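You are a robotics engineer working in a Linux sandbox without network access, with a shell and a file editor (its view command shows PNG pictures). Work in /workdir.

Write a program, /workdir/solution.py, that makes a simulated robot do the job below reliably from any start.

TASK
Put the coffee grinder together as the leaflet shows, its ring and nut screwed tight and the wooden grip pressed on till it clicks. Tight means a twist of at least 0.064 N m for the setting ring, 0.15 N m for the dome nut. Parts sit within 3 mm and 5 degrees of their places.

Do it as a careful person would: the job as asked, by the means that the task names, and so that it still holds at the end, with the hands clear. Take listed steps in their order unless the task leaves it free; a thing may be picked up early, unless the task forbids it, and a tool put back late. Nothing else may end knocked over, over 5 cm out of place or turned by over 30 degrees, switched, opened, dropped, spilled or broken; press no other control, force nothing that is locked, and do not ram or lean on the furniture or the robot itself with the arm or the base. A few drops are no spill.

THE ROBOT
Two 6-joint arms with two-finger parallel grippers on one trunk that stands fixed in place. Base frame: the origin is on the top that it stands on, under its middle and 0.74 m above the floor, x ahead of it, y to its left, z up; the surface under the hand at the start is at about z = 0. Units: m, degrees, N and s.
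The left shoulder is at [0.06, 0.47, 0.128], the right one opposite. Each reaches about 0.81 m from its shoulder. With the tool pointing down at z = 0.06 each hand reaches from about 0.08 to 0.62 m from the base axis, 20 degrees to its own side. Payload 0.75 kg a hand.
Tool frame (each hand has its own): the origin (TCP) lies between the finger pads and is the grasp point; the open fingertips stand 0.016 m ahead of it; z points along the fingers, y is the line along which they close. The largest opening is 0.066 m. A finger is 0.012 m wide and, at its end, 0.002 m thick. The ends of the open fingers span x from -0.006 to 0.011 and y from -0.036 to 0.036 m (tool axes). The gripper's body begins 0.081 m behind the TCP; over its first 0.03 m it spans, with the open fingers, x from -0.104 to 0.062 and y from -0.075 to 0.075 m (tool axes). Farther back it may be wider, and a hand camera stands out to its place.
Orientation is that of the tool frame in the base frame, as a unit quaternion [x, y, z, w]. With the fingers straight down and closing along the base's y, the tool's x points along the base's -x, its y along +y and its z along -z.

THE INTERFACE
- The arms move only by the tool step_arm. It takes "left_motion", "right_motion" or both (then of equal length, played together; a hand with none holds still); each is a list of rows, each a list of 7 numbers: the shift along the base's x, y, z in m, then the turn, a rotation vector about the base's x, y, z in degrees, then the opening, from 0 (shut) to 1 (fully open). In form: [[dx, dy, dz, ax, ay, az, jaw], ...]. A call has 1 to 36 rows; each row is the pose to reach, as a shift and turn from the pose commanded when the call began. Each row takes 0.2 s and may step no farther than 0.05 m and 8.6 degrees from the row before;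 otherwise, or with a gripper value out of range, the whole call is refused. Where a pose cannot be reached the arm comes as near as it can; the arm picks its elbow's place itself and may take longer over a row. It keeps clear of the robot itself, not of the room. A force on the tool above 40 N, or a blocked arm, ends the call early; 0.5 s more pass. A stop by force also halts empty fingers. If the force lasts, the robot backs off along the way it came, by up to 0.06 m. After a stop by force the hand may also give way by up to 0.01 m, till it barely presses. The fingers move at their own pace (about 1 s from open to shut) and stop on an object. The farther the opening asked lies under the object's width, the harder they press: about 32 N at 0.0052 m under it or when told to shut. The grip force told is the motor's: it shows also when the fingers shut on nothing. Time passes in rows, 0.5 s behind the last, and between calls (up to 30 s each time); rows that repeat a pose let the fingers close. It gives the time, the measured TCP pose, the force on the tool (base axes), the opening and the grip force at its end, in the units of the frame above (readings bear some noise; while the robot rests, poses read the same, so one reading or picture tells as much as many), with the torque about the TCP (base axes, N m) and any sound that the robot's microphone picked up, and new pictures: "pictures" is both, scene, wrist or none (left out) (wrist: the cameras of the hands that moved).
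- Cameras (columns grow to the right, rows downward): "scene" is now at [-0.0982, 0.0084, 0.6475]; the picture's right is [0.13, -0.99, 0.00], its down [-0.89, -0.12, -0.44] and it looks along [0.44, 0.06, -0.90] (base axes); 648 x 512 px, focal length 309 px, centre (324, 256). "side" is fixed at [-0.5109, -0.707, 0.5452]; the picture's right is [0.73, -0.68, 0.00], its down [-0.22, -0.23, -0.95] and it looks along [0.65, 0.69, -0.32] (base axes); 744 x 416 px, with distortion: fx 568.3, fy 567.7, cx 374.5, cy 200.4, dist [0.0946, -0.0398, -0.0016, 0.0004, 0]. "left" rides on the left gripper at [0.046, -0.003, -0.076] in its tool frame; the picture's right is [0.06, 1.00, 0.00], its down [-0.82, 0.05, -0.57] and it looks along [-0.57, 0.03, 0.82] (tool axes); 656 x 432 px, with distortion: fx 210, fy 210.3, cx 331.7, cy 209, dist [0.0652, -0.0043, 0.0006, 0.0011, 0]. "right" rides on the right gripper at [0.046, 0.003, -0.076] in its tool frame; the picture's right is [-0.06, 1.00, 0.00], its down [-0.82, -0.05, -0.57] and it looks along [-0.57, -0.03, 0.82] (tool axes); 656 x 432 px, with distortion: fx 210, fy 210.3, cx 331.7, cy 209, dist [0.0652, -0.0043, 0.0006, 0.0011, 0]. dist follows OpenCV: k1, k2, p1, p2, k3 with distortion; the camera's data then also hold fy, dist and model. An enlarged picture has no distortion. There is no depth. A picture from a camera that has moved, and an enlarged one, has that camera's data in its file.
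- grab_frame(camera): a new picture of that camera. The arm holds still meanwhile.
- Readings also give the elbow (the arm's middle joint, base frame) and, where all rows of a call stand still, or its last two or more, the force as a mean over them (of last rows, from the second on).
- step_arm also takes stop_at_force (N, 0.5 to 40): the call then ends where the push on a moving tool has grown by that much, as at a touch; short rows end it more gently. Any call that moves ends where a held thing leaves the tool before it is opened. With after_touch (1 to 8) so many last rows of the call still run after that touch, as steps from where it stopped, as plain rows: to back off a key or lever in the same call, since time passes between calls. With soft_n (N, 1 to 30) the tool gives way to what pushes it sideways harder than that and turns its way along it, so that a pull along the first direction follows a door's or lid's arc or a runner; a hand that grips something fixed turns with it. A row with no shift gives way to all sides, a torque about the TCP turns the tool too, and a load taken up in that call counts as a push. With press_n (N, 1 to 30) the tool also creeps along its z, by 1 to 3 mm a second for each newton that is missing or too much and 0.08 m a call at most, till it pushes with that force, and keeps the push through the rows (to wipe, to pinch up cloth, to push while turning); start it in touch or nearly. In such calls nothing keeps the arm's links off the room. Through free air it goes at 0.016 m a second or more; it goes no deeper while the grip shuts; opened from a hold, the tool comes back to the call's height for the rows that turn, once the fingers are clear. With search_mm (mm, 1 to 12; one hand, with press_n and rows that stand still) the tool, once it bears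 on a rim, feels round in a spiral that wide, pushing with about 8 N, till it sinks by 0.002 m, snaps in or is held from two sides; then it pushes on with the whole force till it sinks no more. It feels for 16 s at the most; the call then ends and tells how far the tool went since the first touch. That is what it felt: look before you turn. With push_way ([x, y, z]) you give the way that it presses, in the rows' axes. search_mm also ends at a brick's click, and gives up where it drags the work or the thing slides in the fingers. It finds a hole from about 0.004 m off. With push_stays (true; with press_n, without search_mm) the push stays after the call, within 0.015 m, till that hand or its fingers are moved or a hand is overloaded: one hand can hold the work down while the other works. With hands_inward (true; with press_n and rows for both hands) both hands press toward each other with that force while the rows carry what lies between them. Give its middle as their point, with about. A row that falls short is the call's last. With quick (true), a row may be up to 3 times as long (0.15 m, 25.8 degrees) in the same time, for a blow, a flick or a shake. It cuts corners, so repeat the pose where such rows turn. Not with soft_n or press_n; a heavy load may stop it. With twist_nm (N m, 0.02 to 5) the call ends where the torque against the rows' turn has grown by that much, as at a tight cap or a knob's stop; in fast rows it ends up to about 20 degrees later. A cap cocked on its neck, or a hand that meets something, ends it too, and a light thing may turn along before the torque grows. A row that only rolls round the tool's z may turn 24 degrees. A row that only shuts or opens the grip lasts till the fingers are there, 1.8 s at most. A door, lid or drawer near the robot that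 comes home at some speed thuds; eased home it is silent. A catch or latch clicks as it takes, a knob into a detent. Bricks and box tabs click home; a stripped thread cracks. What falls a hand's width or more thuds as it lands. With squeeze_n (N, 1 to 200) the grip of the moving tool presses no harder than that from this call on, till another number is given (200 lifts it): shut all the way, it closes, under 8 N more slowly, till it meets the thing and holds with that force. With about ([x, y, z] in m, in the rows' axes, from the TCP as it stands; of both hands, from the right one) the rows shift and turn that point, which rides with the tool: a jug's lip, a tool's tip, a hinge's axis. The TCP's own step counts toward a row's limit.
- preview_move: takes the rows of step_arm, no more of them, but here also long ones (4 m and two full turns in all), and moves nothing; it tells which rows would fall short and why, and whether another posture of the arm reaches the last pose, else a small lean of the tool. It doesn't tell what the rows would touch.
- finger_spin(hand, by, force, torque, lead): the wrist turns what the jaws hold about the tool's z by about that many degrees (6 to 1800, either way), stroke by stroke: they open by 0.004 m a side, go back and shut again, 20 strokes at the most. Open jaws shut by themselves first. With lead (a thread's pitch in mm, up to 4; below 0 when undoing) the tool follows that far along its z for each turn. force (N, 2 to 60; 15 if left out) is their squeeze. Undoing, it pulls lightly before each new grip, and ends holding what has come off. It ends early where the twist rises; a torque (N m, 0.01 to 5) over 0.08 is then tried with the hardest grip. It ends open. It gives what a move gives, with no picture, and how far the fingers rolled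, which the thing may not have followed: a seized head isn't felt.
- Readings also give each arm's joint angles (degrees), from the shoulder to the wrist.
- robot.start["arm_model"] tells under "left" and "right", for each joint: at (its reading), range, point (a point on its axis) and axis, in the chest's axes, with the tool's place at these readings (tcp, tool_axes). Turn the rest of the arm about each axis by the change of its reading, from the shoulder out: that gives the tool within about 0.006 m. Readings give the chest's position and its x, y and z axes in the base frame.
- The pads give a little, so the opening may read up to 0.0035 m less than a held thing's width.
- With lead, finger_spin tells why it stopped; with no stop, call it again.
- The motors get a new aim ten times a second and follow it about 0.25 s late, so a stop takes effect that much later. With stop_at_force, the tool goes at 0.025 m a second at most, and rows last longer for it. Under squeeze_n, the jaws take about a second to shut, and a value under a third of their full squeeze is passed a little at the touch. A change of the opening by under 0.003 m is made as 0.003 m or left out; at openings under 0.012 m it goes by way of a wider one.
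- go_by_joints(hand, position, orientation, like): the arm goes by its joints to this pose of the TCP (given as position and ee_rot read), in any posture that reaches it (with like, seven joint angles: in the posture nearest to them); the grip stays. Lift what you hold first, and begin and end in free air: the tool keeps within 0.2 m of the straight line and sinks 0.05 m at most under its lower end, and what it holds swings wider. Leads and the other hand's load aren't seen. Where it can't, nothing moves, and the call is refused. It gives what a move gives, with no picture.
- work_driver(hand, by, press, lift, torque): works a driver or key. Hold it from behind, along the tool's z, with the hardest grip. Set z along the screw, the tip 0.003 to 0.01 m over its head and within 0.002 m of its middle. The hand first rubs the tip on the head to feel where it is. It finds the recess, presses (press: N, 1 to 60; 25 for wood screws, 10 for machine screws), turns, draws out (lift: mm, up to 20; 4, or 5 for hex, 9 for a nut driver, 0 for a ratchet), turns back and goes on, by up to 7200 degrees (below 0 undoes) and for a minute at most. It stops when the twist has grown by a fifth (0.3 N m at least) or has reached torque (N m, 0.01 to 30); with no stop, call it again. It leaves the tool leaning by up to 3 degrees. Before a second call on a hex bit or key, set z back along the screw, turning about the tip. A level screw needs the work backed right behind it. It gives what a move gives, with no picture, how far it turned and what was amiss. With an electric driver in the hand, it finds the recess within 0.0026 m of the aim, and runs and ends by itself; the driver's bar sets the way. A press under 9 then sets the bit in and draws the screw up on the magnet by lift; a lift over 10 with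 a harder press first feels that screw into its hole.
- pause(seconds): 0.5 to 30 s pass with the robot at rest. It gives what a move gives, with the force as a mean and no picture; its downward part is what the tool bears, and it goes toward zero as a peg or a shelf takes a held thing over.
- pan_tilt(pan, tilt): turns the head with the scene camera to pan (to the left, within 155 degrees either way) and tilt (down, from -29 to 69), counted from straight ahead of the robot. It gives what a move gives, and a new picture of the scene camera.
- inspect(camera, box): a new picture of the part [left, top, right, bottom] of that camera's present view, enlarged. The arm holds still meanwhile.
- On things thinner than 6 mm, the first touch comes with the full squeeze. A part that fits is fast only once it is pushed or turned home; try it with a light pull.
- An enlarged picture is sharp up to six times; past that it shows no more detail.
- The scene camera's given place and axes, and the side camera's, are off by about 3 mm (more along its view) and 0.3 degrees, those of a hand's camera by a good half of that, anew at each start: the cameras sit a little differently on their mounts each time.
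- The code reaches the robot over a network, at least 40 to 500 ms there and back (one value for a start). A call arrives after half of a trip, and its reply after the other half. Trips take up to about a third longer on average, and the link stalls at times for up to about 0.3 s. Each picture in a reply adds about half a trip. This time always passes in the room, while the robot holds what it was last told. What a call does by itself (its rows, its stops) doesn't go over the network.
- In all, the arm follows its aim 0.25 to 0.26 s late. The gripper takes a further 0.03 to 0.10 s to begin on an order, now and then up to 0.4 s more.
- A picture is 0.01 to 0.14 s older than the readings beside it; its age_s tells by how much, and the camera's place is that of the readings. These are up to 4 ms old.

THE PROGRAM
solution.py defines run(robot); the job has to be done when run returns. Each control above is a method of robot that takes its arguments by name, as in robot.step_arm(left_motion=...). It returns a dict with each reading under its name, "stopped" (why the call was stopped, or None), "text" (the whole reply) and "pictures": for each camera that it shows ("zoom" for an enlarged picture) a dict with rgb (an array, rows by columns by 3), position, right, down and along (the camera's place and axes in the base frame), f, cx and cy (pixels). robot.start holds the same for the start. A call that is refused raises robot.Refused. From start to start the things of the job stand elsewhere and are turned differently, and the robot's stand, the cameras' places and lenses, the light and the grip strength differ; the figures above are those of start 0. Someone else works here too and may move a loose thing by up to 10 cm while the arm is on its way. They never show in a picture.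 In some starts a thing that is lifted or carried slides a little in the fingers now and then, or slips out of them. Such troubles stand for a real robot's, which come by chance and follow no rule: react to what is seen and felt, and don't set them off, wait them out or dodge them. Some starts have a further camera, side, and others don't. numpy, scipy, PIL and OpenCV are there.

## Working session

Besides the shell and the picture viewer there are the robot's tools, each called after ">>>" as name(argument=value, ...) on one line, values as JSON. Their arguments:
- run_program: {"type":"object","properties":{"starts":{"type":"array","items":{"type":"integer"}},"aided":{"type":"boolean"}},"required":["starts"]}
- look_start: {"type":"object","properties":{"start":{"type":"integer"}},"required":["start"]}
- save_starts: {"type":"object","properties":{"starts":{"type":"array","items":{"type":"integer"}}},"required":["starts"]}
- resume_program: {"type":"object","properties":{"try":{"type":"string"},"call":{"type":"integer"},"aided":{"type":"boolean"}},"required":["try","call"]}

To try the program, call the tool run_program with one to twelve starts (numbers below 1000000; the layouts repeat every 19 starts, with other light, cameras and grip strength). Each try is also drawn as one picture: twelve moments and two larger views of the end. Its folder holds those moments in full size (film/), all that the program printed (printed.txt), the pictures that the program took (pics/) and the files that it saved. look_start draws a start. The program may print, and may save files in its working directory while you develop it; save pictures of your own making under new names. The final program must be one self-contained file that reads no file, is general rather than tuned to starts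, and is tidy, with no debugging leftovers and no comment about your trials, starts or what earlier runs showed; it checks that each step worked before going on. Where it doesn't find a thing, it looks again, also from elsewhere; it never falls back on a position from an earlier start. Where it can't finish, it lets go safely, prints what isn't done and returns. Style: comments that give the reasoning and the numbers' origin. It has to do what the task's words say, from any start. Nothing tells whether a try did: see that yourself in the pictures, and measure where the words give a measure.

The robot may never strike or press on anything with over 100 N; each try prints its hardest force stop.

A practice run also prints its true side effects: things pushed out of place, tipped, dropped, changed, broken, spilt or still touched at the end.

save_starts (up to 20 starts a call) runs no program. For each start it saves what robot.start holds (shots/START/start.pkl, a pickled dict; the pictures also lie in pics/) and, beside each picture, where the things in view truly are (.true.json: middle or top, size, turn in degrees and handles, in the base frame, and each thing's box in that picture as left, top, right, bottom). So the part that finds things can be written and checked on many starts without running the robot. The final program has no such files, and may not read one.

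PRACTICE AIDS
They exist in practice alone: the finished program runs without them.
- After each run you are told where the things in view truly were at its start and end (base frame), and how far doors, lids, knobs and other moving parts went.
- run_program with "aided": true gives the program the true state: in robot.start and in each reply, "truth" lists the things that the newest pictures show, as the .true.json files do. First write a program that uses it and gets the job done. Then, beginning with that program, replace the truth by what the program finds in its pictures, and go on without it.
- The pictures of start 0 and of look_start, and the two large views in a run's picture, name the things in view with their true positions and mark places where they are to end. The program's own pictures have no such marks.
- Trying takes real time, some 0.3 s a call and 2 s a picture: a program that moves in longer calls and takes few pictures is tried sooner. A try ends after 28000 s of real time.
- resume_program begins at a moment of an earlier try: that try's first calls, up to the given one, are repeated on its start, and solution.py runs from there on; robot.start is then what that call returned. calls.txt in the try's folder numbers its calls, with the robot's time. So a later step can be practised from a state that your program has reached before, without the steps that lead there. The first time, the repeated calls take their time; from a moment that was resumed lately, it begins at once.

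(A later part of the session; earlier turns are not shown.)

```bash
cd /workdir/dev; cat src/78_room.py src/90_run.py; cat hooks.py y1.py y4.py build.py
```

```text
# ---------------------------------------------------------------------------------------------
# The work place. Both hands have to reach the grinder, and the drawer needs a free run.
# ---------------------------------------------------------------------------------------------

def drawer_at(cell, out, up=0.0):
    """The drawer's pose when it stands out by so much. Shut, its front lies on the body's wall."""
    return cell.frame_of(BODY) @ pose((0, -0.0184 - out, DRAWER.seat + up))


def drawer_run(cell):
    return {'in': [drawer_at(cell, 0.047), drawer_at(cell, 0.12, -0.008), drawer_at(cell, 0.12, 0.03)]}


def slide(start, end, count):
    step = gap(start, end)
    return [nudged(start, step * share) for share in np.linspace(0, 1, count)]


def in_the_way(things, start, end, margin):
    """The things that the body would sweep between two poses, that would stand in the drawer's run,
    or that would be too near the grinder to be taken later."""
    owners, rods = things
    sweep = []
    for frame in slide(start, end, 10):
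        flat = np.abs((rods[:, :2] - frame[:2, 3]) @ frame[:2, :2]) - 0.06
        sweep.append(norm(np.maximum(flat, 0), axis=1) + np.minimum(flat.max(axis=1), 0) - rods[:, 3])
    swept = np.min(sweep, axis=0) < np.minimum(0.012, sweep[0] - MM)
    flat = (rods[:, :2] - end[:2, 3]) @ end[:2, :2]
    run = norm(np.maximum(np.abs(flat - (0, -0.12)) - (0.042, 0.062), 0), axis=1) - rods[:, 3] < margin
    near = norm(flat, axis=1) - rods[:, 3] < KEEP_OUT + margin + 0.015 * (owners == CRANK)  # the hand lies across the crank
    return (set(owners[swept]) | set(owners[run & (rods[:, 2] > 0.009)]) - {DRAWER}
            | set(owners[near]) - {DRAWER, BURR, BOARD, None})


def best_drag(cell, end, without):
    """The cost, the arm and the grasp on the body's rim for sliding it to a pose."""
    path, options = slide(cell.frame_of(BODY), end, 7), [(np.inf, None, None)]
    for arm, side, facing, lean in itertools.product(cell.arms, (1, -1), BODY.facings, rad([0, 15, -15])):
        grasp = hand_at(BODY.hold * (1, side, 1), facing, lean)
        frames = [each @ grasp for each in path]
        if all(arm.reaches(each) for each in frames) and np.abs(np.diff([arm.joints_for(each) for each in frames], axis=0)).max() < 1:
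            frames += [shifted(frames[0], UP * 0.05), shifted(frames[-1], UP * 0.04)]
            options.append((burden(cell, arm, frames, BODY.width + SPARE, (BODY, *without)) + abs(lean) * 3, arm, grasp))
    return min(options, key=lambda option: option[0])


def work_places(cell):
    """Poses for the body, each with a rough cost and the parts that would have to make way, the cheapest first."""
    start, things = cell.frame_of(BODY), footprints(cell)
    del things[BODY]
    things = np.concatenate([[thing] * len(rods) for thing, rods in things.items()]), np.concatenate(list(things.values()))
    ends = [pose((x, y, start[2, 3]), rz(yaw_of(start) + turn)) for x in np.arange(0.215, 0.36, 0.02)
            for y in np.arange(-0.11, 0.2, 0.02) for turn in rad(np.arange(-160, 181, 20))]
    options = []
    for end in [start] + ends:
        margin = 0 if end is start else 0.006  # a drag ends a little off
        near, far = sorted(norm((end[:3, 3] - arm.shoulder)[:2]) + margin for arm in cell.arms)
        if near < 0.505 and far < 0.7 and end[0, 3] > 0.195:  # the nearer hand has to stand upright over the nut
            blockers = in_the_way(things, start, end, margin)
            if not blockers & {None, BOARD, SHAFT, WASHER}:
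                step = gap(start, end)
                cost = 1.5 * (end is not start) + norm(step[:3]) / 0.15 + abs(step[5]) / 2 + 2 * len(blockers)
                options.append((cost + max(near - 0.48, 0) / 0.03 + max(far - 0.58, 0) / 0.03, end, blockers))
    return sorted(options, key=lambda option: option[0])


def plan_work_place(cell):
    """The pose for the body that makes the least work. Gives it, the parts that have to make way,
    and the arm and grasp to drag the body (no arm if it may stay)."""
    start, least, best, tried = cell.frame_of(BODY), np.inf, None, 0
    for cost, end, blockers in work_places(cell):
        if cost + 0.7 >= least or (best and tried > 25):
            break
        with cell.supposing(BODY, end):
            run = drawer_run(cell)['in']
            cost += min(lean / 2 + burden(cell, arm, [each @ grasp for each in run], WIDEST, (DRAWER, *blockers))
                        for (lean, _, grasp), arm in itertools.product(grasps(DRAWER), cell.arms) if lean < 2)
        drag = (0, None, None) if np.allclose(end, start) or cost >= least else best_drag(cell, end, blockers)
        if cost + drag[0] < least:
            tried += 1
            with cell.supposing(BODY, end):
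                cost += drag[0] + 2 * (DRAWER not in blockers and not best_way(cell, DRAWER, drawer_run(cell), blockers))
                if cost < least and best_way(cell, SHAFT, {yaw: [end @ pose(UP * up, rz(yaw)) for up in (0.054, 0.12)] for yaw in SHAFT.yaws}, blockers):
                    least, best = cost, (end, blockers, *drag[1:])
    if not best:
        raise Trouble('there is no room for the work')
    return best


def drag_body(cell, arm, grasp, end):
    """Slides the body by its rim, since it is too heavy to lift. It may turn in the fingers, so it
    is looked at after each leg."""
    close_on(cell, arm, BODY, grasp, grasp)
    step = gap(cell.frame_of(BODY), end)
    for frame in slide(cell.frame_of(BODY), end, int(max(norm(step[:3]) / 0.06, abs(step[5]) / rad(40))) + 2)[1:]:
        arm.line(frame @ inv(cell.belief.values[BODY]), speed=0.05, free=False)
        if not see_load(cell, arm) or norm(gap(cell.frame_of(BODY), frame) * [1, 1, 1, 0, 0, 0.06]) > 0.025:
            break
    else:
        # Friction holds it back by some millimetres, so the last aim lies as far beyond.
        lag = gap(cell.frame_of(BODY), end) * [1, 1, 0, 0, 0, 1]
        arm.line(nudged(end, lag) @ inv(cell.belief.values[BODY]), speed=0.05, free=False)
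    arm.line(arm.tool(), free=False)
    let_go(cell, arm, None, BODY.height + 0.035)
    frame = cell.frame_of(BODY)
    cell.note(BODY, pose(frame[:3, 3] * [1, 1, 0], rz(yaw_of(frame))), spread([4, 4, 0.3], [0.1, 0.1, 4]))
    if not cell.look(arm, BODY, least=0.6):
        cell.lose(BODY)
        raise Trouble('the body is not where it was slid to')


def make_room(cell):
    for _ in range(12):
        end, blockers, arm, grasp = plan_work_place(cell)
        if blockers:
            part = min(blockers, key=PARTS.index)
            with cell.supposing(BODY, end):
                goals = drawer_run(cell) if part is DRAWER else {yaw: [end @ pose(UP * up, rz(yaw)) for up in (part.seat, 0.2)] for yaw in part.yaws}
            move_aside(cell, part, goals, [end @ pose((0, -0.1, 0))] + slide(cell.frame_of(BODY), end, 6))
        elif arm:
            drag_body(cell, arm, grasp, end)
        else:
            return
    raise Trouble('the body does not come to its work place')
# ---------------------------------------------------------------------------------------------
# The whole job
# ---------------------------------------------------------------------------------------------

def back_off(cell):
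    """After trouble: lets go of the grinder, lifts any load clear of it and takes the hands out of the way."""
    for arm in sorted(cell.arms, key=lambda arm: lean_of(arm.tool()), reverse=True):
        arm.resume()
        if arm.load is BODY:
            cell.hand_over(BODY, None, spread(3, 3))
        with contextlib.suppress(Trouble):
            if arm.load:
                lift_clear(cell, arm)
            elif arm.room([arm.joints()])[0] < 0.01:
                arm.grip(max(arm.opening, arm.width() + LOOSE))
                arm.line(backed(arm.tool(), 0.04), speed=0.06)
    make_way(cell)


def put_down(cell):
    """Empties the hands, standing each part on its foot if the grasp allows."""
    for arm in cell.arms:
        part = arm.load
        if part:
            back, spots = inv(cell.belief.values[part]), free_spots(cell, part)[:200:2]
            socket = [apply(cell.frame_of(BOARD), ON_BOARD[SHAFT])] if BOARD in cell.things() else []
            goals = (goal for tilt in part.tilts for spot in (socket if part is SHAFT and not tilt else spots)
                     for goal in on_table(part, spot, YAWS, tilt).values() if is_handy(goal[0] @ back))
            goal = next((goal for goal in goals if burden(cell, arm, [each @ back for each in goal], arm.width() + LOOSE, (part,)) < 2), None)
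            if goal is None:
                raise Trouble(f'there is no place to put the {part} down')
            set_down(cell, arm, shifted(goal[0], -UP * 0.002))


def stand_up(cell):
    """Brings what has fallen over back onto its foot. The shaft is taken as it lies."""
    for part, _ in itertools.product(cell.things(), range(4)):
        if part is not SHAFT and not is_upright(cell.frame_of(part)):
            turn_up(cell, part)


def attempt(cell, step, part=None):
    """Does a step, unless its part is on already. After trouble it sorts things out and begins anew."""
    troubled = False
    for tries_left in range(9, -1, -1):
        try:
            if troubled:
                back_off(cell)
                survey(cell)
                put_down(cell)
                stand_up(cell)
            return None if part in cell.mounted() else step(cell)
        except Trouble as trouble:
            print(f'Trouble: {trouble}.')
            troubled = True
            if not tries_left:
                raise


def run(robot):
    cell, left_to_do = Cell(robot), list(STEPS)
    try:
        for arm in cell.arms:
            cell.learn_mount(arm)
        attempt(cell, survey)
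        while left_to_do:
            attempt(cell, *left_to_do[0][1:])
            del left_to_do[0]
        print('The grinder is put together.')
    except (Trouble, robot.Refused):
        for tidy in (back_off, put_down, make_way):
            with contextlib.suppress(Trouble, robot.Refused):
                tidy(cell)
        print('Not done:', ', '.join(step[0] for step in left_to_do))
# ---- development hooks ----
import pickle, time, os, base64, zlib, traceback
np.set_printoptions(precision=2, suppress=True, linewidth=200)
DEV = dict(n=0, log=[], truth={}, calls=0, cell=None, t0=time.time())
def log(*a):
    c = DEV['cell']
    DEV['log'].append(f"[{DEV['calls']}|{c.readings['t'] if c else 0:.0f}] " + ' '.join(str(x) for x in a))
    with open('log.txt', 'a') as f: f.write(DEV['log'][-1] + '\n')
_call = Cell.call
def call(self, name, **k):
    DEV['cell'] = self
    r = _call(self, name, **k); DEV['calls'] += 1
    for t in r.get('truth') or []: DEV['truth'][t['name']] = dict(t, at=DEV['calls'])
    extra = [l for l in r['text'].split('\n') if not l.startswith(('t:', 'left_', 'right_', 'chest', 'head pan', 'left joints allow', 'right joints allow', 'truth')) and 'times; it has' not in l and 'stops so far' not in l and l.strip()]
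    if name in ('grab_frame', 'pan_tilt'): extra = []
    if extra or r.get('stopped'): log('  >>', name, r.get('stopped'), ' | '.join(l for l in extra if l != r.get('stopped'))[:400])
    return r
Cell.call = call
def overlay(self, tag=''):
    arm, pic, part, frame, expected, others, score, surprise, aside = self.last_fit
    im = pic.rgb.copy()
    for fr, col in ((expected, (255, 255, 0)), (frame, (255, 0, 255))):
        o = Outline(pic, part.shape, fr, others, step=5 if col[1] else 3, most=3000)
        if len(o.points):
            for u, v in np.round(o.project(fr)[1]).astype(int): im[v, u] = col
    DEV['n'] += 1; name = f"f{DEV['calls']:04d}_{DEV['n'] % 10}_{arm.name[0] if arm else 's'}_{part.name.split()[-1]}.jpg"
    cv2.imwrite(name, im[..., ::-1], [1, 92])
    with open('fits.pkl', 'ab') as f: pickle.dump(dict(name=name, part=part.name, jpg=cv2.imencode('.jpg', pic.rgb, [1, 96])[1].tobytes(), f=pic.f, centre=pic.centre, frame=frame, score=score, held=bool(arm) and self.carriers.get(part) is arm, width=arm.width() if arm else 0,
        others=[(next((p.name for p in PARTS + [BOARD] if p.shape is sh), 'fingers'), fr) for sh, fr in others]), f)
    g = gap(expected, frame)
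    log(f"  fit {arm.name if arm else 'scene'} {part.name} {score:.2f} chi {surprise:.0f} sd {aside * 1000:.1f} d {(g[:3] * 1000).round(1)} {deg(g[3:]).round(1)} {name}")
_fit = Cell.fit
def fit(self, *a, **k):
    s = _fit(self, *a, **k)
    if k.get('least', 0) < 9 or s[0] > 0.62: overlay(self)
    return s
Cell.fit = fit
_lm = Cell.learn_mount
def learn_mount(self, arm): _lm(self, arm); overlay(self)
Cell.learn_mount = learn_mount
def true_frame(part):
    t = DEV['truth'][part.name]; T = pose(t['centre'], rz(rad(t['yaw'])))
    T[:3, 3] -= T[:3, :3] @ (part.shape.middle * [1, 1, 0]); T[2, 3] = t['foot_top_z'][0]
    return T
def tell(cell, *parts):
    for p in parts:
        f = cell.frame_of(p); t = DEV['truth'].get(p.name)
        s = f"{p.name}: believed {(f[:3, 3] * 1000).round(1)} yaw {deg(yaw_of(f)):.1f} lean {deg(lean_of(f)):.1f}"
        if t: s += f" | true({t['at']}) {(true_frame(p)[:3, 3] * 1000).round(1)} yaw {t['yaw']} tilt {t['tilt']} top {t['foot_top_z'][1]}"
        log(s)
def snap(cell, name, arm=None, part=None, margin=0.01):
    pic = cell.picture(arm) if part is None else cell.picture(arm, apply(cell.frame_of(part), part.hull), margin)
    if pic is not None: cv2.imwrite(f"s{DEV['calls']:04d}_{name}.jpg", pic.rgb[..., ::-1], [1, 92])
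THINGS = lambda: {p.name: p for p in PARTS + [BOARD]}
class Pk(pickle.Pickler):
    def persistent_id(self, o):
        if isinstance(o, Part) and o.name in THINGS(): return o.name
        if o is DEV['cell'].robot: return 'robot'
        if isinstance(o, type) and o.__name__ in globals() and globals()[o.__name__] is o and o.__module__ == Cell.__module__: return 'class ' + o.__name__
def checkpoint(cell, name, extra=None):
    keep = cell.readings; cell.readings = {k: v for k, v in keep.items() if k not in ('pictures', 'arm_model')}; cell.last_fit = None
    with open(f'ck_{name}.pkl', 'wb') as f: Pk(f).dump((cell, DEV['calls'], DEV['truth'], extra))
    cell.readings = keep; log('checkpoint', name, 'real', round(time.time() - DEV['t0']))
def restore(robot, blob):
    import io
    class Un(pickle.Unpickler):
        def persistent_load(self, i): return robot if i == 'robot' else globals()[i[6:]] if i.startswith('class ') else THINGS()[i]
    cell, DEV['calls'], DEV['truth'], extra = Un(io.BytesIO(zlib.decompress(base64.b64decode(blob)))).load()
    DEV['cell'] = cell
    if not hasattr(cell, 'upset'):
        cell.upset = {}
        for a in cell.arms: a.calibrated = True
    return cell, extra
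def check_found(cell):
    DEV['quiet'] = 0
    for p in cell.things():
        t = DEV['truth'].get(p.name)
        if t and cell.carriers[p] is None:
            f, F = cell.frame_of(p), true_frame(p); dy = deg(wrap(yaw_of(f) - yaw_of(F), 2 * np.pi / p.repeats)) if p.repeats else 0
            if norm((f - F)[:2, 3]) > 0.012 or abs(dy) > 6 or t['tilt'] > 3: tell(cell, p)
def traced(name, after=None, before=None):
    f = globals()[name]
    def g(*a, **k):
        log('--', name, *[x for x in a if isinstance(x, (Part, Arm))])
        if before: before(*a, **k)
        try: r = f(*a, **k)
        except Trouble as t:
            if not hasattr(t, 'told'): t.told = 1; log('TROUBLE', t)
            raise
        if after: after(r, *a, **k)
        return r
    globals()[name] = g
def brief(f): return f"{(f[:3, 3] * 1000).round(0)} yaw {deg(yaw_of(f)):.0f}"
def tool_text(f): return f"lean {deg(np.arctan2(-f[2, 0], -f[2, 2])):.0f} facing {deg(bearing(f[:3, 1])) - 90:.0f}"
traced('close_on', before=lambda cell, arm, part, grasp, held: log('   grasp', tool_text(cell.frame_of(part) @ grasp)), after=lambda r, cell, arm, part, grasp, held: tell(cell, part))
traced('look_closely', before=lambda cell, place: log('   place', (place * 1000).round(0), cell.lost)); traced('accept', before=lambda cell, arm, g: log('   accept', g.part, round(g.share, 2), round(g.evidence), 'tilt', round(deg(lean_of(g.frame)))), after=lambda r, cell, arm, g: tell(cell, g.part)); traced('turn_up'); traced('calibrate'); traced('move_aside'); traced('set_down'); traced('back_off'); traced('put_down'); traced('tell_front', after=lambda r, cell: tell(cell, BODY)); traced('spin'); traced('survey', after=lambda r, cell: check_found(cell), before=lambda cell: DEV.update(quiet=1)); traced('shut_drawer'); traced('screw_down')
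traced('drag_body', after=lambda r, cell, *a: tell(cell, BODY))
traced('plan_work_place', after=lambda r, cell: log('   plan', brief(cell.frame_of(BODY)), '->', brief(r[0]), r[1], r[2]))
traced('lower', after=lambda r, cell, arm, *a, **k: log('   lowered to', round(r * 1000, 1)))
traced('put_on', after=lambda r, cell, part, *a, **k: tell(cell, part))
traced('see_crank', after=lambda r, cell, arm: tell(cell, CRANK))
traced('wind', after=lambda r, arm, tight: log('   tight' if r else '   not tight', round(deg(arm.roll()))))
_turn = Arm.turn
def turn(self, angle, **k):
    r = _turn(self, angle, **k); log(f"  turn {deg(angle):.0f} -> {deg(self.roll()):.1f} lag {deg(self.side * (self.solve(self.command)[5] - self.joints()[5])):.2f} T {self.twist():.2f} F {self.cell.readings[self.name + '_contact_force']} at {(apply(self.tool(), (0, 0, 0.0145)) * 1000).round(1)} w {self.width() * 1000:.1f} {self.cell.readings[self.name + '_grip_force']}")
    return r
Arm.turn = turn
def dev_main(robot, last=None):
    if BLOB: cell, done = restore(robot, BLOB)
    else:
        cell, done = Cell(robot), 0; DEV['cell'] = cell
        for t in robot.start.get('truth') or []: DEV['truth'][t['name']] = dict(t, at=0)
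        for arm in cell.arms: cell.learn_mount(arm)
    for k, (name, step, part) in enumerate([('survey', survey, None), ('prepare', lambda cell: None, None)] + STEPS):
        if k < done: continue
        log('=====', name); attempt(cell, step, part)
        if k == 1: calib(cell)
        if k > 1: tell(cell, *cell.mounted()[-1:])
        checkpoint(cell, '%02d' % (k + 1), k + 1)
        if name == last: break
    return cell
def calib(cell):
    for a in cell.arms:
        v = cell.belief.values; sd = np.sqrt(np.diag(cell.belief.expect(lambda x: a.tool(None, x))[1]))
        log(a.name, 'dq', deg(v[a.name + ' joints']), 'base', v[a.name + ' base'][:3, 3] * 1000, 'cam', gap(a.mount, v[a.name + ' camera'])[:3] * 1000, 'sd', sd[:3] * 1000, deg(sd[3:]), 'trim', deg(a.trim).ravel())
_follow = Arm.follow
def follow(self, path, *a, **k):
    r = _follow(self, path, *a, **k); g = gap(self.links(path[-1])[1], self.reading())
    log(f"  move {self.name[0]} n={len(path)} at {(apply(self.tool(), GRIP_POINT) * 1000).round(1)} miss {(g[:3] * 1000).round(1)} {deg(g[3:]).round(1)} F {self.cell.readings[self.name + '_contact_force']} w {self.width() * 1000:.1f}")
    return r
Arm.follow = follow
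def guarded(main):
    def run(robot):
        try: main(robot)
        except Exception as e: log(traceback.format_exc()[-1200:]); print('FAILED', repr(e)[:150])
        print('calls', DEV['calls'], 'real', round(time.time() - DEV['t0']))
    return run
_step_call = Cell.call
def call(self, name, **k):
    if name == 'step_arm' and DEV.get('drop') and any(a.load for a in self.arms):
        key = next(x for x in k if x.endswith('_motion')); rows = k[key]; arm = next(a for a in self.arms if a.name == key[:-7])
        if arm.load and len(rows) > 8:
            n = min(DEV.pop('drop'), len(rows) - 6); rows += [list(rows[-1]) for _ in range(6)]
            for r in rows[n:n + 3]: r[6] = min(1, (arm.width() + 0.008) / WIDEST)
            log('DROP', arm.load, 'at row', n, ((arm.command[:3, 3] + rows[n + 1][:3]) * 1000).round())
    return _step_call(self, name, **k)
Cell.call = call
def true_tilt(part):
    t = DEV['truth'].get(part.name); return f"{t['tilt']:.0f}@{(np.array(t['centre']) * 1000).round().astype(int).tolist()}" if t else '?'
run = guarded(dev_main)
def main(robot):
    cell = dev_main(robot, last='prepare')
    rng = np.random.default_rng(int(abs(robot.start['left_position'][0]) * 1e5 + abs(robot.start['right_position'][1]) * 1e7))
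    parts = [BURR, SPRING, HOPPER, RING, WASHER, SPACER, CRANK, NUT, GRIP, DRAWER]
    for k in rng.permutation(len(parts))[:5]:
        part, done, t0 = parts[k], [], cell.readings['t']
        def step(cell):
            if done: return
            goals = {yaw: [pose((0.28, 0.05, up), rz(yaw)) for up in (0.14, 0.17)] for yaw in (part.yaws if part.repeats != 1 else YAWS)}
            arm, yaw = fetch(cell, part, goals)
            DEV['drop'] = int(rng.integers(1, 14)); done.append(1)
            arm.travel(goals[yaw][1] @ inv(cell.belief.values[part]))
            raise Trouble('no drop')
        log('===== drop', part); n0 = len(DEV['log'])
        try: attempt(cell, step); res = 'ok'
        except Trouble as t:
            res = 'FAIL ' + str(t)
            with contextlib.suppress(Trouble): back_off(cell); put_down(cell)
            if part in cell.lost or not is_upright(cell.frame_of(part)):
                cell.lost.discard(part); cell.carriers.pop(part, None)
        DEV.pop('drop', None); L = DEV['log'][n0:]
        with open('sum.txt', 'a') as f: f.write(f"{part}: {res} true {true_tilt(part)} found {[l.split('tilt')[-1].strip() for l in L if '   accept' in l]} looks {sum('-- look_closely' in l for l in L)} turns {sum('-- turn_up' in l for l in L)} troubles {sum('TROUBLE' in l for l in L)} {cell.readings['t'] - t0:.0f}s\n")
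        checkpoint(cell, 'd' + part.name.split()[-1])
def print(*a): pass
run = guarded(main)
import sys,glob,base64,zlib
# build.py [experiment.py] [checkpoint.pkl]   |  build.py final
src='\n\n'.join(open(f).read().strip('\n')+'\n' for f in sorted(glob.glob('/workdir/dev/src/*.py')))
if sys.argv[1]!='final':
    src+='\n\n'+open('/workdir/dev/hooks.py').read()
    if len(sys.argv)>2: src+='\nBLOB = %r\n'%base64.b64encode(zlib.compress(open(sys.argv[2],'rb').read()))
    else: src+='\nBLOB = None\n'
    src+='\n'+open(sys.argv[1]).read()
compile(src,'solution.py','exec'); open('/workdir/solution.py','w').write(src); print(src.count('\n'),'lines')
```

```bash
cd /workdir/dev; cat src/80_steps.py
```

```text
# ---------------------------------------------------------------------------------------------
# The steps of the leaflet
# ---------------------------------------------------------------------------------------------

TAIL = 0.085  # from the crank's hub to its pin
# Where a part's aim lies at each try (mm, and degrees for a keyed part). The first two trust the pictures.
DITHER = [(0, 0, 0), (0, 0, 0), (1.5, 0, -1.5), (-0.8, 1.3, 1.5), (-0.8, -1.3, 3)]


def see_body(cell, arm):
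    if not cell.look(arm, BODY) and not cell.look(None, BODY):
        cell.lose(BODY)
        raise Trouble('the body is not where it was')


def hold_fast(cell, arm):
    if not see_load(cell, arm):
        raise Trouble(f'the {arm.load} has turned in the fingers')


def put_drawer_in(cell):
    """The opening is only 1.4 mm wider than the drawer. So the drawer goes in askew, one corner
    first, is pushed against that side of the opening, and is straightened there."""
    if DRAWER in cell.mounted():
        return shut_drawer(cell)
    tell_front(cell)
    make_room(cell)
    arm, _ = fetch(cell, DRAWER, drawer_run(cell))
    back = pose((0, 0.0566, 0))

    def aim(out, up=0.0, aside=0.0, skew=0.0):
        return drawer_at(cell, out, up) @ back @ pose((aside, 0, 0), rz(skew)) @ inv(back) @ inv(cell.belief.values[DRAWER])

    def standing_out():
        return (DRAWER.hold - apply(inv(drawer_at(cell, 0)) @ cell.frame_of(DRAWER), DRAWER.hold))[1]

    # The drawer's back is over the body's base plate from 98 mm out, and meets the opening at 86 mm.
    arm.travel(aim(0.105, 0.03))
    hold_fast(cell, arm)
    see_body(cell, arm)
    arm.line(aim(0.094, 0.008), speed=0.05)
    for side, further in ((1, 0), (-1, 0), (1, 1.5 * MM), (-1, 1.5 * MM)):
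        hold_fast(cell, arm)
        skew, off = side * rad(8), side * (2.5 * MM + further)
        arm.line(aim(0.093, 0.5 * MM, -off, skew), speed=0.03, free=False)
        arm.settle(aim(0.093, 0.5 * MM, -off, skew), MM, (cell.belief.values[DRAWER] @ back)[:3, 3], 0.8 * MM, tries=3)
        for way in ((0.086, 0, -off, skew), (0.086, 0, off, skew), (0.084, 0, off, skew / 4), (0.078, 0, off / 2), (0.07, 0), (0.058, 0), (0.047, 0)):
            arm.line(aim(*way), speed=0.025, free=False)
            if standing_out() > way[0] + 0.006:
                break
        if standing_out() < 0.066:
            break
        arm.line(aim(0.094, 0.003), speed=0.03, free=False)
        cell.belief.loosen(BODY, spread([1.5, 1.5, 0], [0, 0, 1.5]))
        see_body(cell, arm)
    else:
        raise Trouble('the drawer does not go into its opening')
    out = standing_out()
    cell.hand_over(DRAWER, BODY, spread(1, 1))
    cell.belief.put(DRAWER, inv(cell.frame_of(BODY)) @ drawer_at(cell, out), spread([0.6, 2, 1], [3, 0.5, 1]))
    arm.grip(WIDEST)
    arm.line(shifted(arm.tool(), UP * 0.035 - cell.frame_of(BODY)[:3, 1] * 0.03), speed=0.06)
    shut_drawer(cell)


def shut_drawer(cell):
    """Pushes on the knob with the fingertips nearly shut."""
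    def standing_out():
        return -(inv(drawer_at(cell, 0)) @ cell.frame_of(DRAWER))[1, 3]

    options = []
    for arm, facing, lean in itertools.product(cell.arms, DRAWER.facings, rad(LEANS)):
        pusher = hand_at(np.array([0, -0.0625, 0.02]), facing, lean)
        frames = [drawer_at(cell, out, up) @ pusher for out, up in ((0, 0), (standing_out() + 0.01, 0), (standing_out() + 0.01, 0.03))]
        options.append((burden(cell, arm, frames, 0.005, (DRAWER,)) + abs(lean) + norm(gap(arm.tool(), frames[2])[3:]) / 2, arm, pusher))
    cost, arm, pusher = min(options, key=lambda option: option[0])
    if cost == np.inf:
        raise Trouble('no hand can shut the drawer')
    make_way(cell, arm)
    arm.travel(drawer_at(cell, standing_out() + 0.012, 0.035) @ pusher, 0.005)
    arm.line(drawer_at(cell, standing_out() + 0.012) @ pusher, speed=0.06)
    for out in (0.025, 0.01, *np.arange(0.002, -0.012, -0.003)):
        if out < standing_out():
            arm.line(drawer_at(cell, out) @ pusher, speed=0.04, free=False)
            if arm.miss(drawer_at(cell, out) @ pusher) @ cell.frame_of(BODY)[:3, 1] < (-0.0035 if out < 0 else -0.008):
                break
    out = max(-(inv(drawer_at(cell, 0) @ pusher) @ arm.tool())[:3, 3] @ pusher[1, :3], 0)
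    arm.line(drawer_at(cell, out + 0.012) @ pusher)
    arm.opening = WIDEST
    arm.line(drawer_at(cell, out + 0.04, 0.035) @ pusher)
    cell.belief.loosen(BODY, spread([1, 3, 0], [0, 0, 1.5], cell.frame_of(BODY)))
    cell.belief.put(DRAWER, inv(cell.frame_of(BODY)) @ drawer_at(cell, out), spread([0.6, 1.5, 0.3], 0.4))
    see_body(cell, arm)
    cell.look(arm, DRAWER)
    if standing_out() > 2.2 * MM:
        raise Trouble('the drawer is not shut')


def seat_of(cell, part, yaw, up=0.0):
    """A part's pose on its way down to its seat. Up high it is centred on the shaft's tip, since the
    shaft may lean till the hopper holds it; lower down on the body's axis."""
    if part is GRIP:
        return pose(apply(cell.frame_of(CRANK), (TAIL, 0, 0.008)) + UP * up, rz(yaw))
    body = cell.frame_of(BODY)
    place = apply(body, (0, 0, part.seat + up))
    if SHAFT in cell.mounted():
        tip = apply(cell.frame_of(SHAFT), (0, 0, SHAFT.height))
        place[:2] += (tip - place)[:2] * np.clip((part.seat + up - HOPPER.seat) / 0.06, 0, 1)
    return pose(place, rz(yaw_of(cell.frame_of(SHAFT) if part is CRANK else body) + yaw))


def put_on(cell, part, mark=None, yaws=None, free=0.0, floor=-4 * MM, within=3 * MM):
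    """Takes a part and lowers it onto its seat. The mark is the part by which it is aimed; it
    comes down by the height called free below the grinder's top before it can meet anything.
    Gives the arm, which still holds it."""
    clear = grinder_top(cell) - seat_of(cell, part, 0)[2, 3]
    goals = {yaw: [seat_of(cell, part, yaw, up) for up in (0, clear + 0.018)] for yaw in (part.yaws if yaws is None else yaws)}
    arm, yaw = fetch(cell, part, goals)
    play = {CRANK: rad(9), BURR: rad(2), HOPPER: rad(1.5)}.get(part, 0)

    def aim(up, stray=(0, 0, 0)):
        stray = dither + stray
        return shifted(seat_of(cell, part, yaw + stray[2] * play, up), stray * [MM, MM, 0]) @ inv(cell.belief.values[part])

    def feel_around(up, radius):
        ring = [(radius * np.cos(angle), radius * np.sin(angle), radius * np.sin(2 * angle) / 2) for angle in np.linspace(0, 2 * np.pi, 13)]
        arm.follow([arm.joints_for(aim(up, stray)) for stray in ring], free=False)

    # It first stops short of the axis, where the camera sees past the part.
    dither = np.zeros(3)
    hover = shifted(aim(clear + 0.016), -0.02 * aim(0)[:3, 0] * [1, 1, 0])
    arm.travel(hover if arm.reaches(hover) else aim(clear + 0.016))
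    up = clear - free + 0.004
    for attempt, dither in enumerate(np.array(DITHER)):
        hold_fast(cell, arm)
        see_body(cell, arm)
        if mark:
            see_crank(cell, arm) if mark is CRANK else cell.look(arm, mark)
        if part is SHAFT:  # the hand's camera looks along it and can't tell well how it hangs
            cell.look(None, SHAFT)
        if not attempt and free:
            arm.line(aim(clear + 0.008))
        arm.line(aim(up), speed=0.05, free=not attempt)
        arm.settle(aim(up), 0.7 * MM, cell.belief.values[part][:3, 3], tries=4)
        up = lower(cell, arm, aim, floor)
        for radius in (1.6, 2.6):
            if up > within and part is not SHAFT:
                feel_around(up - 3 * MM, radius)
                up = lower(cell, arm, aim, floor)
        see_load(cell, arm)
        up = (cell.frame_of(part) - seat_of(cell, part, yaw))[2, 3]
        if up < within:
            return arm
        up += 0.006
        arm.line(aim(up), speed=0.03, free=False)
        cell.belief.loosen(BODY, spread([0.5, 0.5, 0], [0, 0, 0.5]))
        if SHAFT in cell.mounted():
            cell.belief.loosen(SHAFT, spread(0, [0.3, 0.3, 10] if HOPPER in cell.mounted() else [1.5, 1.5, 10]))
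    raise Trouble(f'the {part} does not go down onto its seat')


def leave_on(cell, arm, shift=0.6, lean=0.6):
    """Lets a part go on its seat, which centres it to within so many mm and degrees, and sees that it stays."""
    part = arm.load
    let_go(cell, arm, BODY, max(grinder_top(cell), cell.frame_of(part)[2, 3] + part.height) + 0.012)
    seat = seat_of(cell, GRIP, 0, MM) if part is GRIP else cell.frame_of(BODY) @ pose(UP * part.seat, rz(yaw_of(cell.belief.values[part])))
    cell.belief.put(part, inv(cell.frame_of(BODY)) @ seat, spread([shift, shift, 0.7], [lean, lean, 3]))
    if not cell.look(arm, part, least=0.35) and not cell.look(None, part, least=0.35):
        cell.lose(part)
        raise Trouble(f'the {part} is not on its seat')


def put_burr_in(cell):
    leave_on(cell, put_on(cell, BURR, free=0.009))


def put_shaft_in(cell):
    leave_on(cell, put_on(cell, SHAFT, BURR, rad(ALL_ROUND), free=0.019), lean=1.5)


def put_spring_on(cell):
    leave_on(cell, put_on(cell, SPRING, SHAFT), shift=1, lean=1.5)


def put_hopper_on(cell):
    leave_on(cell, put_on(cell, HOPPER, SHAFT, free=0.03), shift=0.4, lean=0.3)
    cell.belief.put(SHAFT, pose(UP * SHAFT.seat, rz(yaw_of(cell.belief.values[SHAFT]))), spread(0.4, [0.25, 0.25, 15]))


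def put_ring_on(cell):
    leave_on(cell, put_on(cell, RING, SHAFT))


def put_washer_on(cell):
    leave_on(cell, put_on(cell, WASHER, SHAFT))


def put_spacer_on(cell):
    leave_on(cell, put_on(cell, SPACER, SHAFT))


def put_crank_on(cell):
    """The crank has to point where the other hand can hold it for the nut. If none of the square's
    four ways does, the shaft is turned first."""
    def choices(turn):
        cranks = {yaw: seat_of(cell, CRANK, yaw - turn) for yaw in SHAFT.yaws}
        goals = {yaw: [crank, shifted(crank, UP * 0.035)] for yaw, crank in cranks.items() if best_hold(cell, crank)}
        return [yaw for yaw, goal in goals.items() if any(burden(cell, arm, [each @ grasp for each in goal], CRANK.width + LOOSE, (CRANK,)) < 1.5
                                                          for (_, _, grasp), arm in itertools.product(grasps(CRANK), cell.arms))]

    arm = nearest_arm(cell)
    for _ in range(3):
        make_way(cell, arm)
        arm.travel(on_axis(arm, apply(cell.frame_of(SHAFT), (0, 0, SHAFT.height + 0.012)), 0) @ pose((-0.025, 0, 0)), WIDEST)
        cell.belief.loosen(SHAFT, spread(0, [0, 0, 30]))
        see_body(cell, arm)
        cell.look(arm, SHAFT)
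        yaws = choices(0)
        if yaws:
            arm = put_on(cell, CRANK, SHAFT, yaws, floor=-1 * MM)
            let_go(cell, arm, BODY, grinder_top(cell) + 0.02)
            return see_crank(cell, arm)
        turn = max(rad([45, 30, 60, 15, 75]), key=lambda turn: len(choices(turn)))
        flats = wrap(yaw_of(on_axis(arm, cell.frame_of(SHAFT)[:3, 3], 0)) - yaw_of(cell.frame_of(SHAFT)), np.pi / 2)
        spin(cell, arm, SHAFT, 0.118, flats, turn)
    raise Trouble('there is no way to put the crank on')


def see_crank(cell, arm):
    """The crank may swing round with the shaft. Till the nut is tight it may also droop by 13 degrees."""
    yaw = yaw_of(cell.belief.values[CRANK])
    for droop, swing in ((0, 8), (6, 8), (12, 8), (0, 30), (10, 30), (0, 90)):
        cell.belief.put(CRANK, pose(UP * CRANK.seat, rz(yaw) @ ry(rad(droop))), spread([0.7, 0.7, 1], [2, 2.5, swing], rz(yaw)))
        if cell.look(arm, CRANK, least=0.5):
            if GRIP in cell.mounted():
                cell.belief.put(GRIP, inv(cell.frame_of(BODY)) @ seat_of(cell, GRIP, 0), spread(1, 1))
            return
    raise Trouble('the crank is not seen on the shaft')


def put_nut_on(cell):
    leave_on(cell, put_on(cell, NUT, SHAFT), lean=1.5)


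# Screwing

STROKE = rad(140)  # the last joint rolls this far to either side


def nearest_arm(cell):
    return min(cell.arms, key=lambda arm: norm(arm.shoulder - cell.frame_of(BODY)[:3, 3]))


def on_axis(arm, point, roll):
    """The tool pointing down with its tips at a point and its last joint at the given angle. The axis
    of that joint passes a millimetre beside the point, so that the part lies well on the pads."""
    frame = pose(point + UP * GRIP_POINT[2], ry(np.pi))
    return frame @ pose(axes=rz(roll - arm.side * arm.joints_for(frame)[5])) @ pose((-MM, 0, 0))


def spin(cell, arm, part, height, roll, angle):
    """Takes the shaft, or the nut on it, at a height on that part, and turns it gently clockwise with all that it carries."""
    def aim(up, roll):
        return on_axis(arm, apply(cell.frame_of(part), UP * (height + up)), roll)

    arm.travel(aim(0.045, roll), part.width + LOOSE)
    see_body(cell, arm)
    cell.look(arm, part)
    arm.line(aim(0, roll), speed=0.05)
    arm.settle(aim(0, roll), MM, (0, 0, GRIP_POINT[2]), MM, tries=4)
    arm.grip(0, 15)
    arm.send([arm.command @ pose(axes=rz(each)) for each in angle * (1 - np.cos(np.linspace(0, np.pi, 4 + int(angle / rad(5))))) / 2])
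    arm.grip(part.width + LOOSE)
    arm.line(aim(0.045, arm.roll()), speed=0.07)
    for each in {SHAFT, CRANK, NUT, GRIP} & {*cell.mounted()}:
        cell.belief.put(each, pose(axes=rz(-angle)) @ cell.belief.values[each], spread(0.5, [0.4, 0.4, 5]))


def wind(arm, tight):
    """One clockwise stroke. Tells whether the twist has come to the tight one."""
    while arm.roll() < STROKE - rad(8):
        if arm.turn(STROKE - arm.roll(), twist_nm=0.08):
            break
        # That stop also comes by chance, so the twist is felt in small steps.
        twists = []
        while arm.roll() < STROKE + rad(15) and (len(twists) < 4 or max(twists[-3:]) > 0.08):
            arm.turn(rad(3))
            twists.append(arm.twist())
            if len(twists) > 1 and min(twists[-2:]) > tight:
                return True
    return False


def screw_down(cell, arm, part, home, pitch, tight, squeeze):
    """Turns a part down its thread, stroke by stroke, till it is tight near the height called home."""
    def aim(up, roll=-STROKE):
        return on_axis(arm, apply(cell.frame_of(part), part.hold + UP * up), roll)

    arm.travel(aim(grinder_top(cell) + 0.012 - cell.frame_of(part)[2, 3]), part.width + LOOSE)
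    see_body(cell, arm)
    cell.look(arm, part)
    for _ in range(14):
        arm.line(aim(0), speed=0.05)
        arm.settle(aim(0), MM, (0, 0, GRIP_POINT[2]), MM, tries=4)
        arm.grip(0, squeeze)
        if abs(arm.width() - part.width + 1.5 * MM) > 4 * MM:
            raise Trouble(f'the fingers missed the {part}')
        arm.send([shifted(arm.command, -UP * 3 * MM)])  # the thread draws the part down
        is_tight = wind(arm, tight)
        height = max(cell.belief.values[part][2, 3] - pitch * (arm.roll() + STROKE) / (2 * np.pi), home)
        arm.grip(part.width + LOOSE)
        arm.resume()
        arm.follow(arm.between([arm.joints(), arm.joints_for(aim(MM, arm.roll() if is_tight else -STROKE))]))
        cell.belief.put(part, pose(UP * height), spread([0.4, 0.4, 0.7], 0.5))
        cell.look(arm, part, least=0.35)
        if is_tight and cell.belief.values[part][2, 3] < (home + part.seat) / 2:
            cell.belief.put(part, pose(UP * home), spread([0.5, 0.5, 0.4], 0.4))
            return
        if is_tight:
            arm.follow(arm.between([arm.joints(), arm.joints_for(aim(MM))]))
    raise Trouble(f'the {part} does not come tight')


def rise(cell, arm):
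    arm.line(shifted(arm.tool(), UP * (grinder_top(cell) + 0.015 - apply(arm.tool(), GRIP_POINT)[2])), speed=0.07)


def tighten_ring(cell):
    arm = nearest_arm(cell)
    make_way(cell, arm)
    screw_down(cell, arm, RING, 0.1392, 1.5 * MM, tight=0.14, squeeze=18)
    rise(cell, arm)


def best_hold(cell, crank):
    """How one hand can hold the crank's tail from the side while the other turns the nut over it.
    Gives both arms and the holding tool's pose on the crank, or None."""
    options = []
    for turner, holder in itertools.permutations(cell.arms):
        rolls = [on_axis(turner, apply(cell.frame_of(BODY), UP * NUT.seat), roll) for roll in np.linspace(-STROKE, STROKE, 9)]
        cost = burden(cell, turner, [rolls[4], shifted(rolls[4], UP * 0.03)], NUT.width + LOOSE, PARTS)
        swept = np.concatenate([turner.balls(turner.joints_for(each), NUT.width + LOOSE)[-40:] for each in rolls])
        for lean, skew in itertools.product(rad([-70, 70, -60, -80]), rad([0, 15, -15, 30, -30])):
            hold = backed(hand_at(np.array([TAIL, 0, 0.004]), np.pi * (lean > 0) + skew, lean), -0.004)
            frames = [crank @ hold, shifted(crank @ hold, -UP * 0.02), backed(crank @ hold, 0.04)]
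            total = cost + burden(cell, holder, frames, 0.04, (CRANK,)) + abs(skew)
            if total < np.inf:
                balls = holder.balls(holder.joints_for(frames[0]), 0.022)
                apart = np.min(norm(balls[:, None, :3] - swept[:, :3], axis=2) - balls[:, 3:] - swept[:, 3])
                options += [(total + max(0.03 - apart, 0) * 100, turner, holder, hold)] * bool(apart > 0.008)
    return min(options, key=lambda option: option[0])[1:] if options else None


def level_crank(cell):
    return pose(apply(cell.frame_of(BODY), UP * CRANK.seat), rz(yaw_of(cell.frame_of(CRANK))))


def tighten_nut(cell):
    """The shaft turns freely, so the other hand holds the crank, level, against the twist."""
    way = best_hold(cell, level_crank(cell))
    if not way:
        raise Trouble('no hand can hold the crank')
    turner, holder, hold = way
    planned = level_crank(cell)

    def at_tail(crank):
        return shifted(planned @ hold, apply(crank, (TAIL, 0, 0.004)) - apply(planned, (TAIL, 0, 0.004)))

    make_way(cell, holder)
    holder.travel(backed(at_tail(cell.frame_of(CRANK)), 0.04), 0.04)
    see_crank(cell, holder)
    if norm(gap(planned, level_crank(cell))[3:]) > rad(15):
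        raise Trouble('the crank has swung round')
    holder.line(at_tail(cell.frame_of(CRANK)), speed=0.05)
    holder.settle(at_tail(cell.frame_of(CRANK)), 2 * MM)
    holder.grip(0, 15)
    if not 0.016 < holder.width() < 0.025:
        raise Trouble('the fingers missed the crank')
    goal = at_tail(level_crank(cell))
    holder.line(goal, speed=0.04, free=False)
    holder.line(shifted(goal, -UP * holder.miss(goal)[2]), speed=0.04, free=False)
    cell.belief.put(CRANK, inv(cell.frame_of(BODY)) @ level_crank(cell), spread(0.7, [1, 2, 2]))
    screw_down(cell, turner, NUT, 0.1773, MM, tight=0.27, squeeze=200)
    rise(cell, turner)
    holder.grip(0.04)
    holder.line(backed(holder.tool(), 0.04), speed=0.06)
    holder.park()


# The wooden grip

def swing_crank(cell, yaw):
    """Turns the crank to a direction on the body by its nut; clockwise only, which can't loosen that."""
    arm = nearest_arm(cell)
    for _ in range(5):
        angle = (yaw_of(cell.belief.values[CRANK]) - yaw + rad(3)) % (2 * np.pi) - rad(3)
        if angle < rad(3):
            return
        angle = min(angle, 2 * STROKE)
        make_way(cell, arm)
        spin(cell, arm, NUT, NUT.hold[2], -angle / 2, angle)
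        arm.park()
        see_crank(cell, None)
    raise Trouble('the crank does not stay where it is turned to')


def best_pinch(cell, crank):
    """How a hand can come from the side, with one finger over the grip and one under the crank.
    Gives the cost, the arm and the tool's pose on the crank."""
    options = []
    for arm, skew, side, rise in itertools.product(cell.arms, rad(np.arange(-90, 91, 15)), (1, -1), rad([0, 8])):
        axes = rz(np.pi + skew) @ ry(np.pi / 2 + rise) @ rz(side * np.pi / 2)
        pinch = pose((TAIL, 0, 0.0225) - axes @ (GRIP_POINT - (0, 0, 0.004)), axes)
        cost = burden(cell, arm, [crank @ backed(pinch, away) for away in (0, 0.025, 0.05)], WIDEST, (CRANK, GRIP))
        options.append((cost + abs(skew) / 3 + 4 * rise, arm, pinch))
    return min(options, key=lambda option: option[0])


def put_grip_on(cell):
    """First the crank is turned, if need be, to where the grip can be put on and pressed."""
    def cost(turn):
        crank = level_crank(cell) @ pose(axes=rz(-turn))
        goals = {yaw: [crank @ pose((TAIL, 0, up), rz(yaw)) for up in (0.008, 0.045)] for yaw in GRIP.yaws}
        pinch = best_pinch(cell, crank)[0]
        return pinch + 1.5 * (turn > 0) + (0 if pinch < np.inf and best_way(cell, GRIP, goals, (CRANK,)) else 3)

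    turn = min(rad(np.arange(0, 360, 30)), key=cost) if cost(0) > 1.5 else 0
    swing_crank(cell, yaw_of(cell.belief.values[CRANK]) - turn)
    cell.snaps = 0
    leave_on(cell, put_on(cell, GRIP, CRANK, floor=-1 * MM, within=4.5 * MM), shift=1, lean=1.5)


def press_grip(cell):
    """The grip and the crank's tail are squeezed together, so that the press doesn't tip the grinder."""
    if cell.snaps:
        return
    cost, arm, pinch = best_pinch(cell, level_crank(cell))
    if cost == np.inf:
        raise Trouble('no hand can press the grip')
    make_way(cell, arm)
    arm.travel(backed(cell.frame_of(CRANK) @ pinch, 0.05), WIDEST)
    see_crank(cell, arm)
    arm.line(cell.frame_of(CRANK) @ pinch, speed=0.05)
    arm.settle(cell.frame_of(CRANK) @ pinch, 1.5 * MM)
    arm.grip(0)
    arm.send([arm.command] * 3)
    arm.grip(WIDEST)
    arm.line(backed(arm.tool(), 0.05), speed=0.06)
    see_crank(cell, arm)
    if not cell.snaps:
        raise Trouble('the grip has not clicked')


def finish(cell):
    """Turns the crank as in the leaflet's last picture, and sees that the parts which show are in place."""
    swing_crank(cell, 0)
    make_way(cell)
    see_body(cell, None)
    missing = [str(part) for part in (HOPPER, NUT, GRIP) if not cell.look(None, part, least=0.35)]
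    if missing:
        raise Trouble(f'the {" and the ".join(missing)} cannot be seen in place')


# Each step with the part that it puts on, if any.
STEPS = [('drawer in', put_drawer_in, None), ('ring burr in', put_burr_in, BURR), ('shaft in', put_shaft_in, SHAFT),
         ('spring on', put_spring_on, SPRING), ('hopper on', put_hopper_on, HOPPER), ('setting ring on', put_ring_on, RING),
         ('setting ring tight', tighten_ring, None), ('washer on', put_washer_on, WASHER), ('spacer on', put_spacer_on, SPACER),
         ('crank on', put_crank_on, CRANK), ('dome nut on', put_nut_on, NUT), ('dome nut tight', tighten_nut, None),
         ('wooden grip on', put_grip_on, GRIP), ('wooden grip pressed', press_grip, None), ('last check', finish, None)]
```

```bash
cd /workdir/dev; cat lq.sh; for s in 68 69 70 71 72 74 75 76 77 78 79 80; do echo "== $s"; cut -c1-150 ../runs/029_start$s/sum.txt; done
```

```text
#!/bin/bash
# lq.sh RUN 'from' [lines]  : brief log without moves
awk -v p="$2" 'index($0,p){f=1} f' /workdir/runs/$1/log.txt | grep -v "  move \|checkpoint\|-- back_off\|-- put_down\|-- survey\|-- look_closely\|-- accept\|fit scene .* 0\.[6-9].* chi [0-9] sd [0-2]" | cut -c1-${W:-150} | head -${3:-40}
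== 68
star washer: FAIL the star washer cannot be found true 52@[296, 36, 87] found [] looks 159 turns 0 troubles 9 2706s
spring: FAIL neither hand can stand the spring up true 90@[285, -263, 8] found ['90', '90', '90', '90', '90', '90', '90'] looks 101 turns 7 troubles 9
wooden grip: ok true 0@[459, -65, 18] found ['0'] looks 1 turns 0 troubles 0 56s
dome nut: ok true 0@[141, -77, 10] found ['155'] looks 1 turns 2 troubles 0 133s
crank: FAIL neither hand can stand the crank up true 93@[156, -3, 11] found ['90'] looks 1 turns 9 troubles 9 121s
== 69
spring: ok true 0@[379, 46, 12] found ['0'] looks 1 turns 0 troubles 1 90s
wooden grip: ok true 0@[222, -1, 18] found ['73'] looks 1 turns 1 troubles 0 134s
copper hopper: ok true 0@[339, 501, 30] found ['0'] looks 1 turns 0 troubles 0 76s
spacer: ok true 0@[296, 62, 7] found ['0'] looks 1 turns 0 troubles 0 62s
dome nut: ok true 0@[288, 42, 10] found ['0'] looks 1 turns 0 troubles 0 74s
== 70
wooden grip: ok true 0@[422, 78, 18] found ['0', '73'] looks 12 turns 2 troubles 1 478s
grounds drawer: FAIL the left hand met something over the grounds drawer true 0@[107, 320, 20] found ['0', '0', '0', '0', '0', '0', '0', '0', '0'] loo
star washer: ok true 160@[296, 61, 7] found ['0', '0'] looks 4 turns 0 troubles 1 111s
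ring burr: FAIL neither hand can stand the ring burr up true 0@[178, 714, 12] found ['0', '0', '0', '0', '0', '0', '90', '90'] looks 29 turns 3 troubl
copper hopper: ok true 0@[346, 557, 30] found ['0'] looks 1 turns 0 troubles 0 97s
== 71
wooden grip: ok true 0@[367, 22, 18] found ['88', '73'] looks 5 turns 2 troubles 1 208s
crank: ok true 0@[264, -93, 21] found ['0'] looks 1 turns 0 troubles 0 80s
spacer: ok true 0@[305, 39, 7] found ['0'] looks 1 turns 0 troubles 0 71s
copper hopper: ok true 0@[282, 555, 30] found ['0'] looks 1 turns 0 troubles 0 82s
ring burr: ok true 0@[263, 186, 12] found ['0'] looks 1 turns 0 troubles 0 58s
== 72
spring: FAIL neither hand can stand the spring up true 90@[164, 59, 8] found ['90', '90', '90'] looks 14 turns 9 troubles 9 583s
setting ring: ok true 0@[239, 90, 7] found ['0'] looks 1 turns 0 troubles 0 88s
grounds drawer: ok true 0@[313, 471, 20] found ['0'] looks 1 turns 0 troubles 0 60s
copper hopper: FAIL neither hand can stand the copper hopper up true 153@[381, 507, 36] found ['0', '67'] looks 6 turns 9 troubles 9 280s
spacer: ok true 0@[409, 74, 7] found ['0'] looks 1 turns 0 troubles 0 72s
== 74
spacer: ok true 0@[293, 77, 7] found ['0', '0'] looks 2 turns 0 troubles 1 121s
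copper hopper: ok true 0@[327, 156, 30] found ['0', '67', '90', '67', '90'] looks 5 turns 4 troubles 2 387s
ring burr: ok true 0@[281, 51, 12] found ['0'] looks 1 turns 0 troubles 0 71s
spring: ok true 0@[327, -9, 12] found ['90', '0'] looks 34 turns 1 troubles 2 707s
star washer: FAIL the star washer cannot be found true 0@[295, 39, 26] found [] looks 177 turns 0 troubles 10 3049s
== 75
copper hopper: ok true 0@[296, 405, 30] found ['0'] looks 1 turns 0 troubles 0 86s
wooden grip: ok true 0@[192, 21, 18] found ['0'] looks 1 turns 0 troubles 0 66s
spacer: FAIL neither hand can stand the spacer up true 0@[333, 29, 96] found ['90', '90'] looks 55 turns 7 troubles 9 1253s
dome nut: ok true 0@[151, -70, 10] found ['125', '0'] looks 2 turns 1 troubles 1 148s
spring: FAIL neither hand can stand the spring up true 90@[272, -167, 16] found ['90'] looks 1 turns 9 troubles 9 313s
== 76
setting ring: FAIL neither hand can stand the setting ring up true 90@[357, 332, 15] found ['90'] looks 9 turns 9 troubles 9 404s
dome nut: ok true 0@[201, 216, 10] found ['0'] looks 1 turns 0 troubles 0 90s
copper hopper: FAIL the copper hopper cannot be found true 0@[320, 670, -710] found ['0', '67', '67', '67', '67'] looks 122 turns 4 troubles 11 3361s
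spring: ok true 0@[451, -83, 12] found ['0'] looks 1 turns 0 troubles 0 59s
crank: ok true 0@[273, 20, 13] found ['0'] looks 1 turns 0 troubles 0 64s
== 77
ring burr: ok true 0@[212, 384, 12] found ['0'] looks 1 turns 0 troubles 0 68s
grounds drawer: FAIL the grounds drawer cannot be found true 9@[205, 47, 25] found [] looks 180 turns 0 troubles 10 3633s
crank: FAIL neither hand can stand the crank up true 115@[249, -305, 8] found ['116'] looks 1 turns 9 troubles 9 104s
dome nut: ok true 0@[319, -24, 10] found ['175', '175', '125'] looks 60 turns 5 troubles 8 1636s
spring: ok true 180@[360, 39, 12] found ['90', '90'] looks 5 turns 2 troubles 1 253s
== 78
spring: FAIL the spring cannot be found true 90@[254, -38, 8] found ['0', '90', '90'] looks 137 turns 2 troubles 9 2159s
star washer: ok true 180@[188, -220, 2] found ['0'] looks 2 turns 0 troubles 0 54s
dome nut: ok true 0@[77, -176, 10] found ['155', '90'] looks 2 turns 2 troubles 1 165s
ring burr: ok true 180@[117, 117, 12] found ['180'] looks 1 turns 4 troubles 0 216s
wooden grip: ok true 0@[138, 96, 18] found ['73', '180', '90'] looks 3 turns 6 troubles 3 420s
== 79
dome nut: FAIL the dome nut is not where it was true 0@[158, -87, 10] found ['125', '125', '125', '125', '125', '125', '125', '125'] looks 8 turns 8 t
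spacer: ok true 0@[160, -66, 7] found ['90', '0'] looks 2 turns 1 troubles 1 146s
spring: FAIL neither hand can stand the spring up true 90@[305, 5, 8] found ['90', '90'] looks 115 turns 3 troubles 9 2375s
grounds drawer: ok true 0@[177, 232, 20] found ['0'] looks 1 turns 0 troubles 0 93s
star washer: FAIL the star washer cannot be found true 0@[205, -142, 2] found [] looks 100 turns 0 troubles 9 2641s
== 80
wooden grip: ok true 0@[365, 24, 18] found ['0'] looks 1 turns 0 troubles 0 60s
copper hopper: ok true 0@[75, 179, 30] found ['161', '67'] looks 2 turns 2 troubles 1 231s
spacer: ok true 0@[282, 34, 7] found ['0'] looks 1 turns 0 troubles 0 52s
setting ring: ok true 0@[266, 58, 7] found ['0'] looks 1 turns 0 troubles 0 51s
dome nut: FAIL neither hand can stand the dome nut up true 0@[285, 33, 10] found ['125'] looks 150 turns 2 troubles 10 3859s
```

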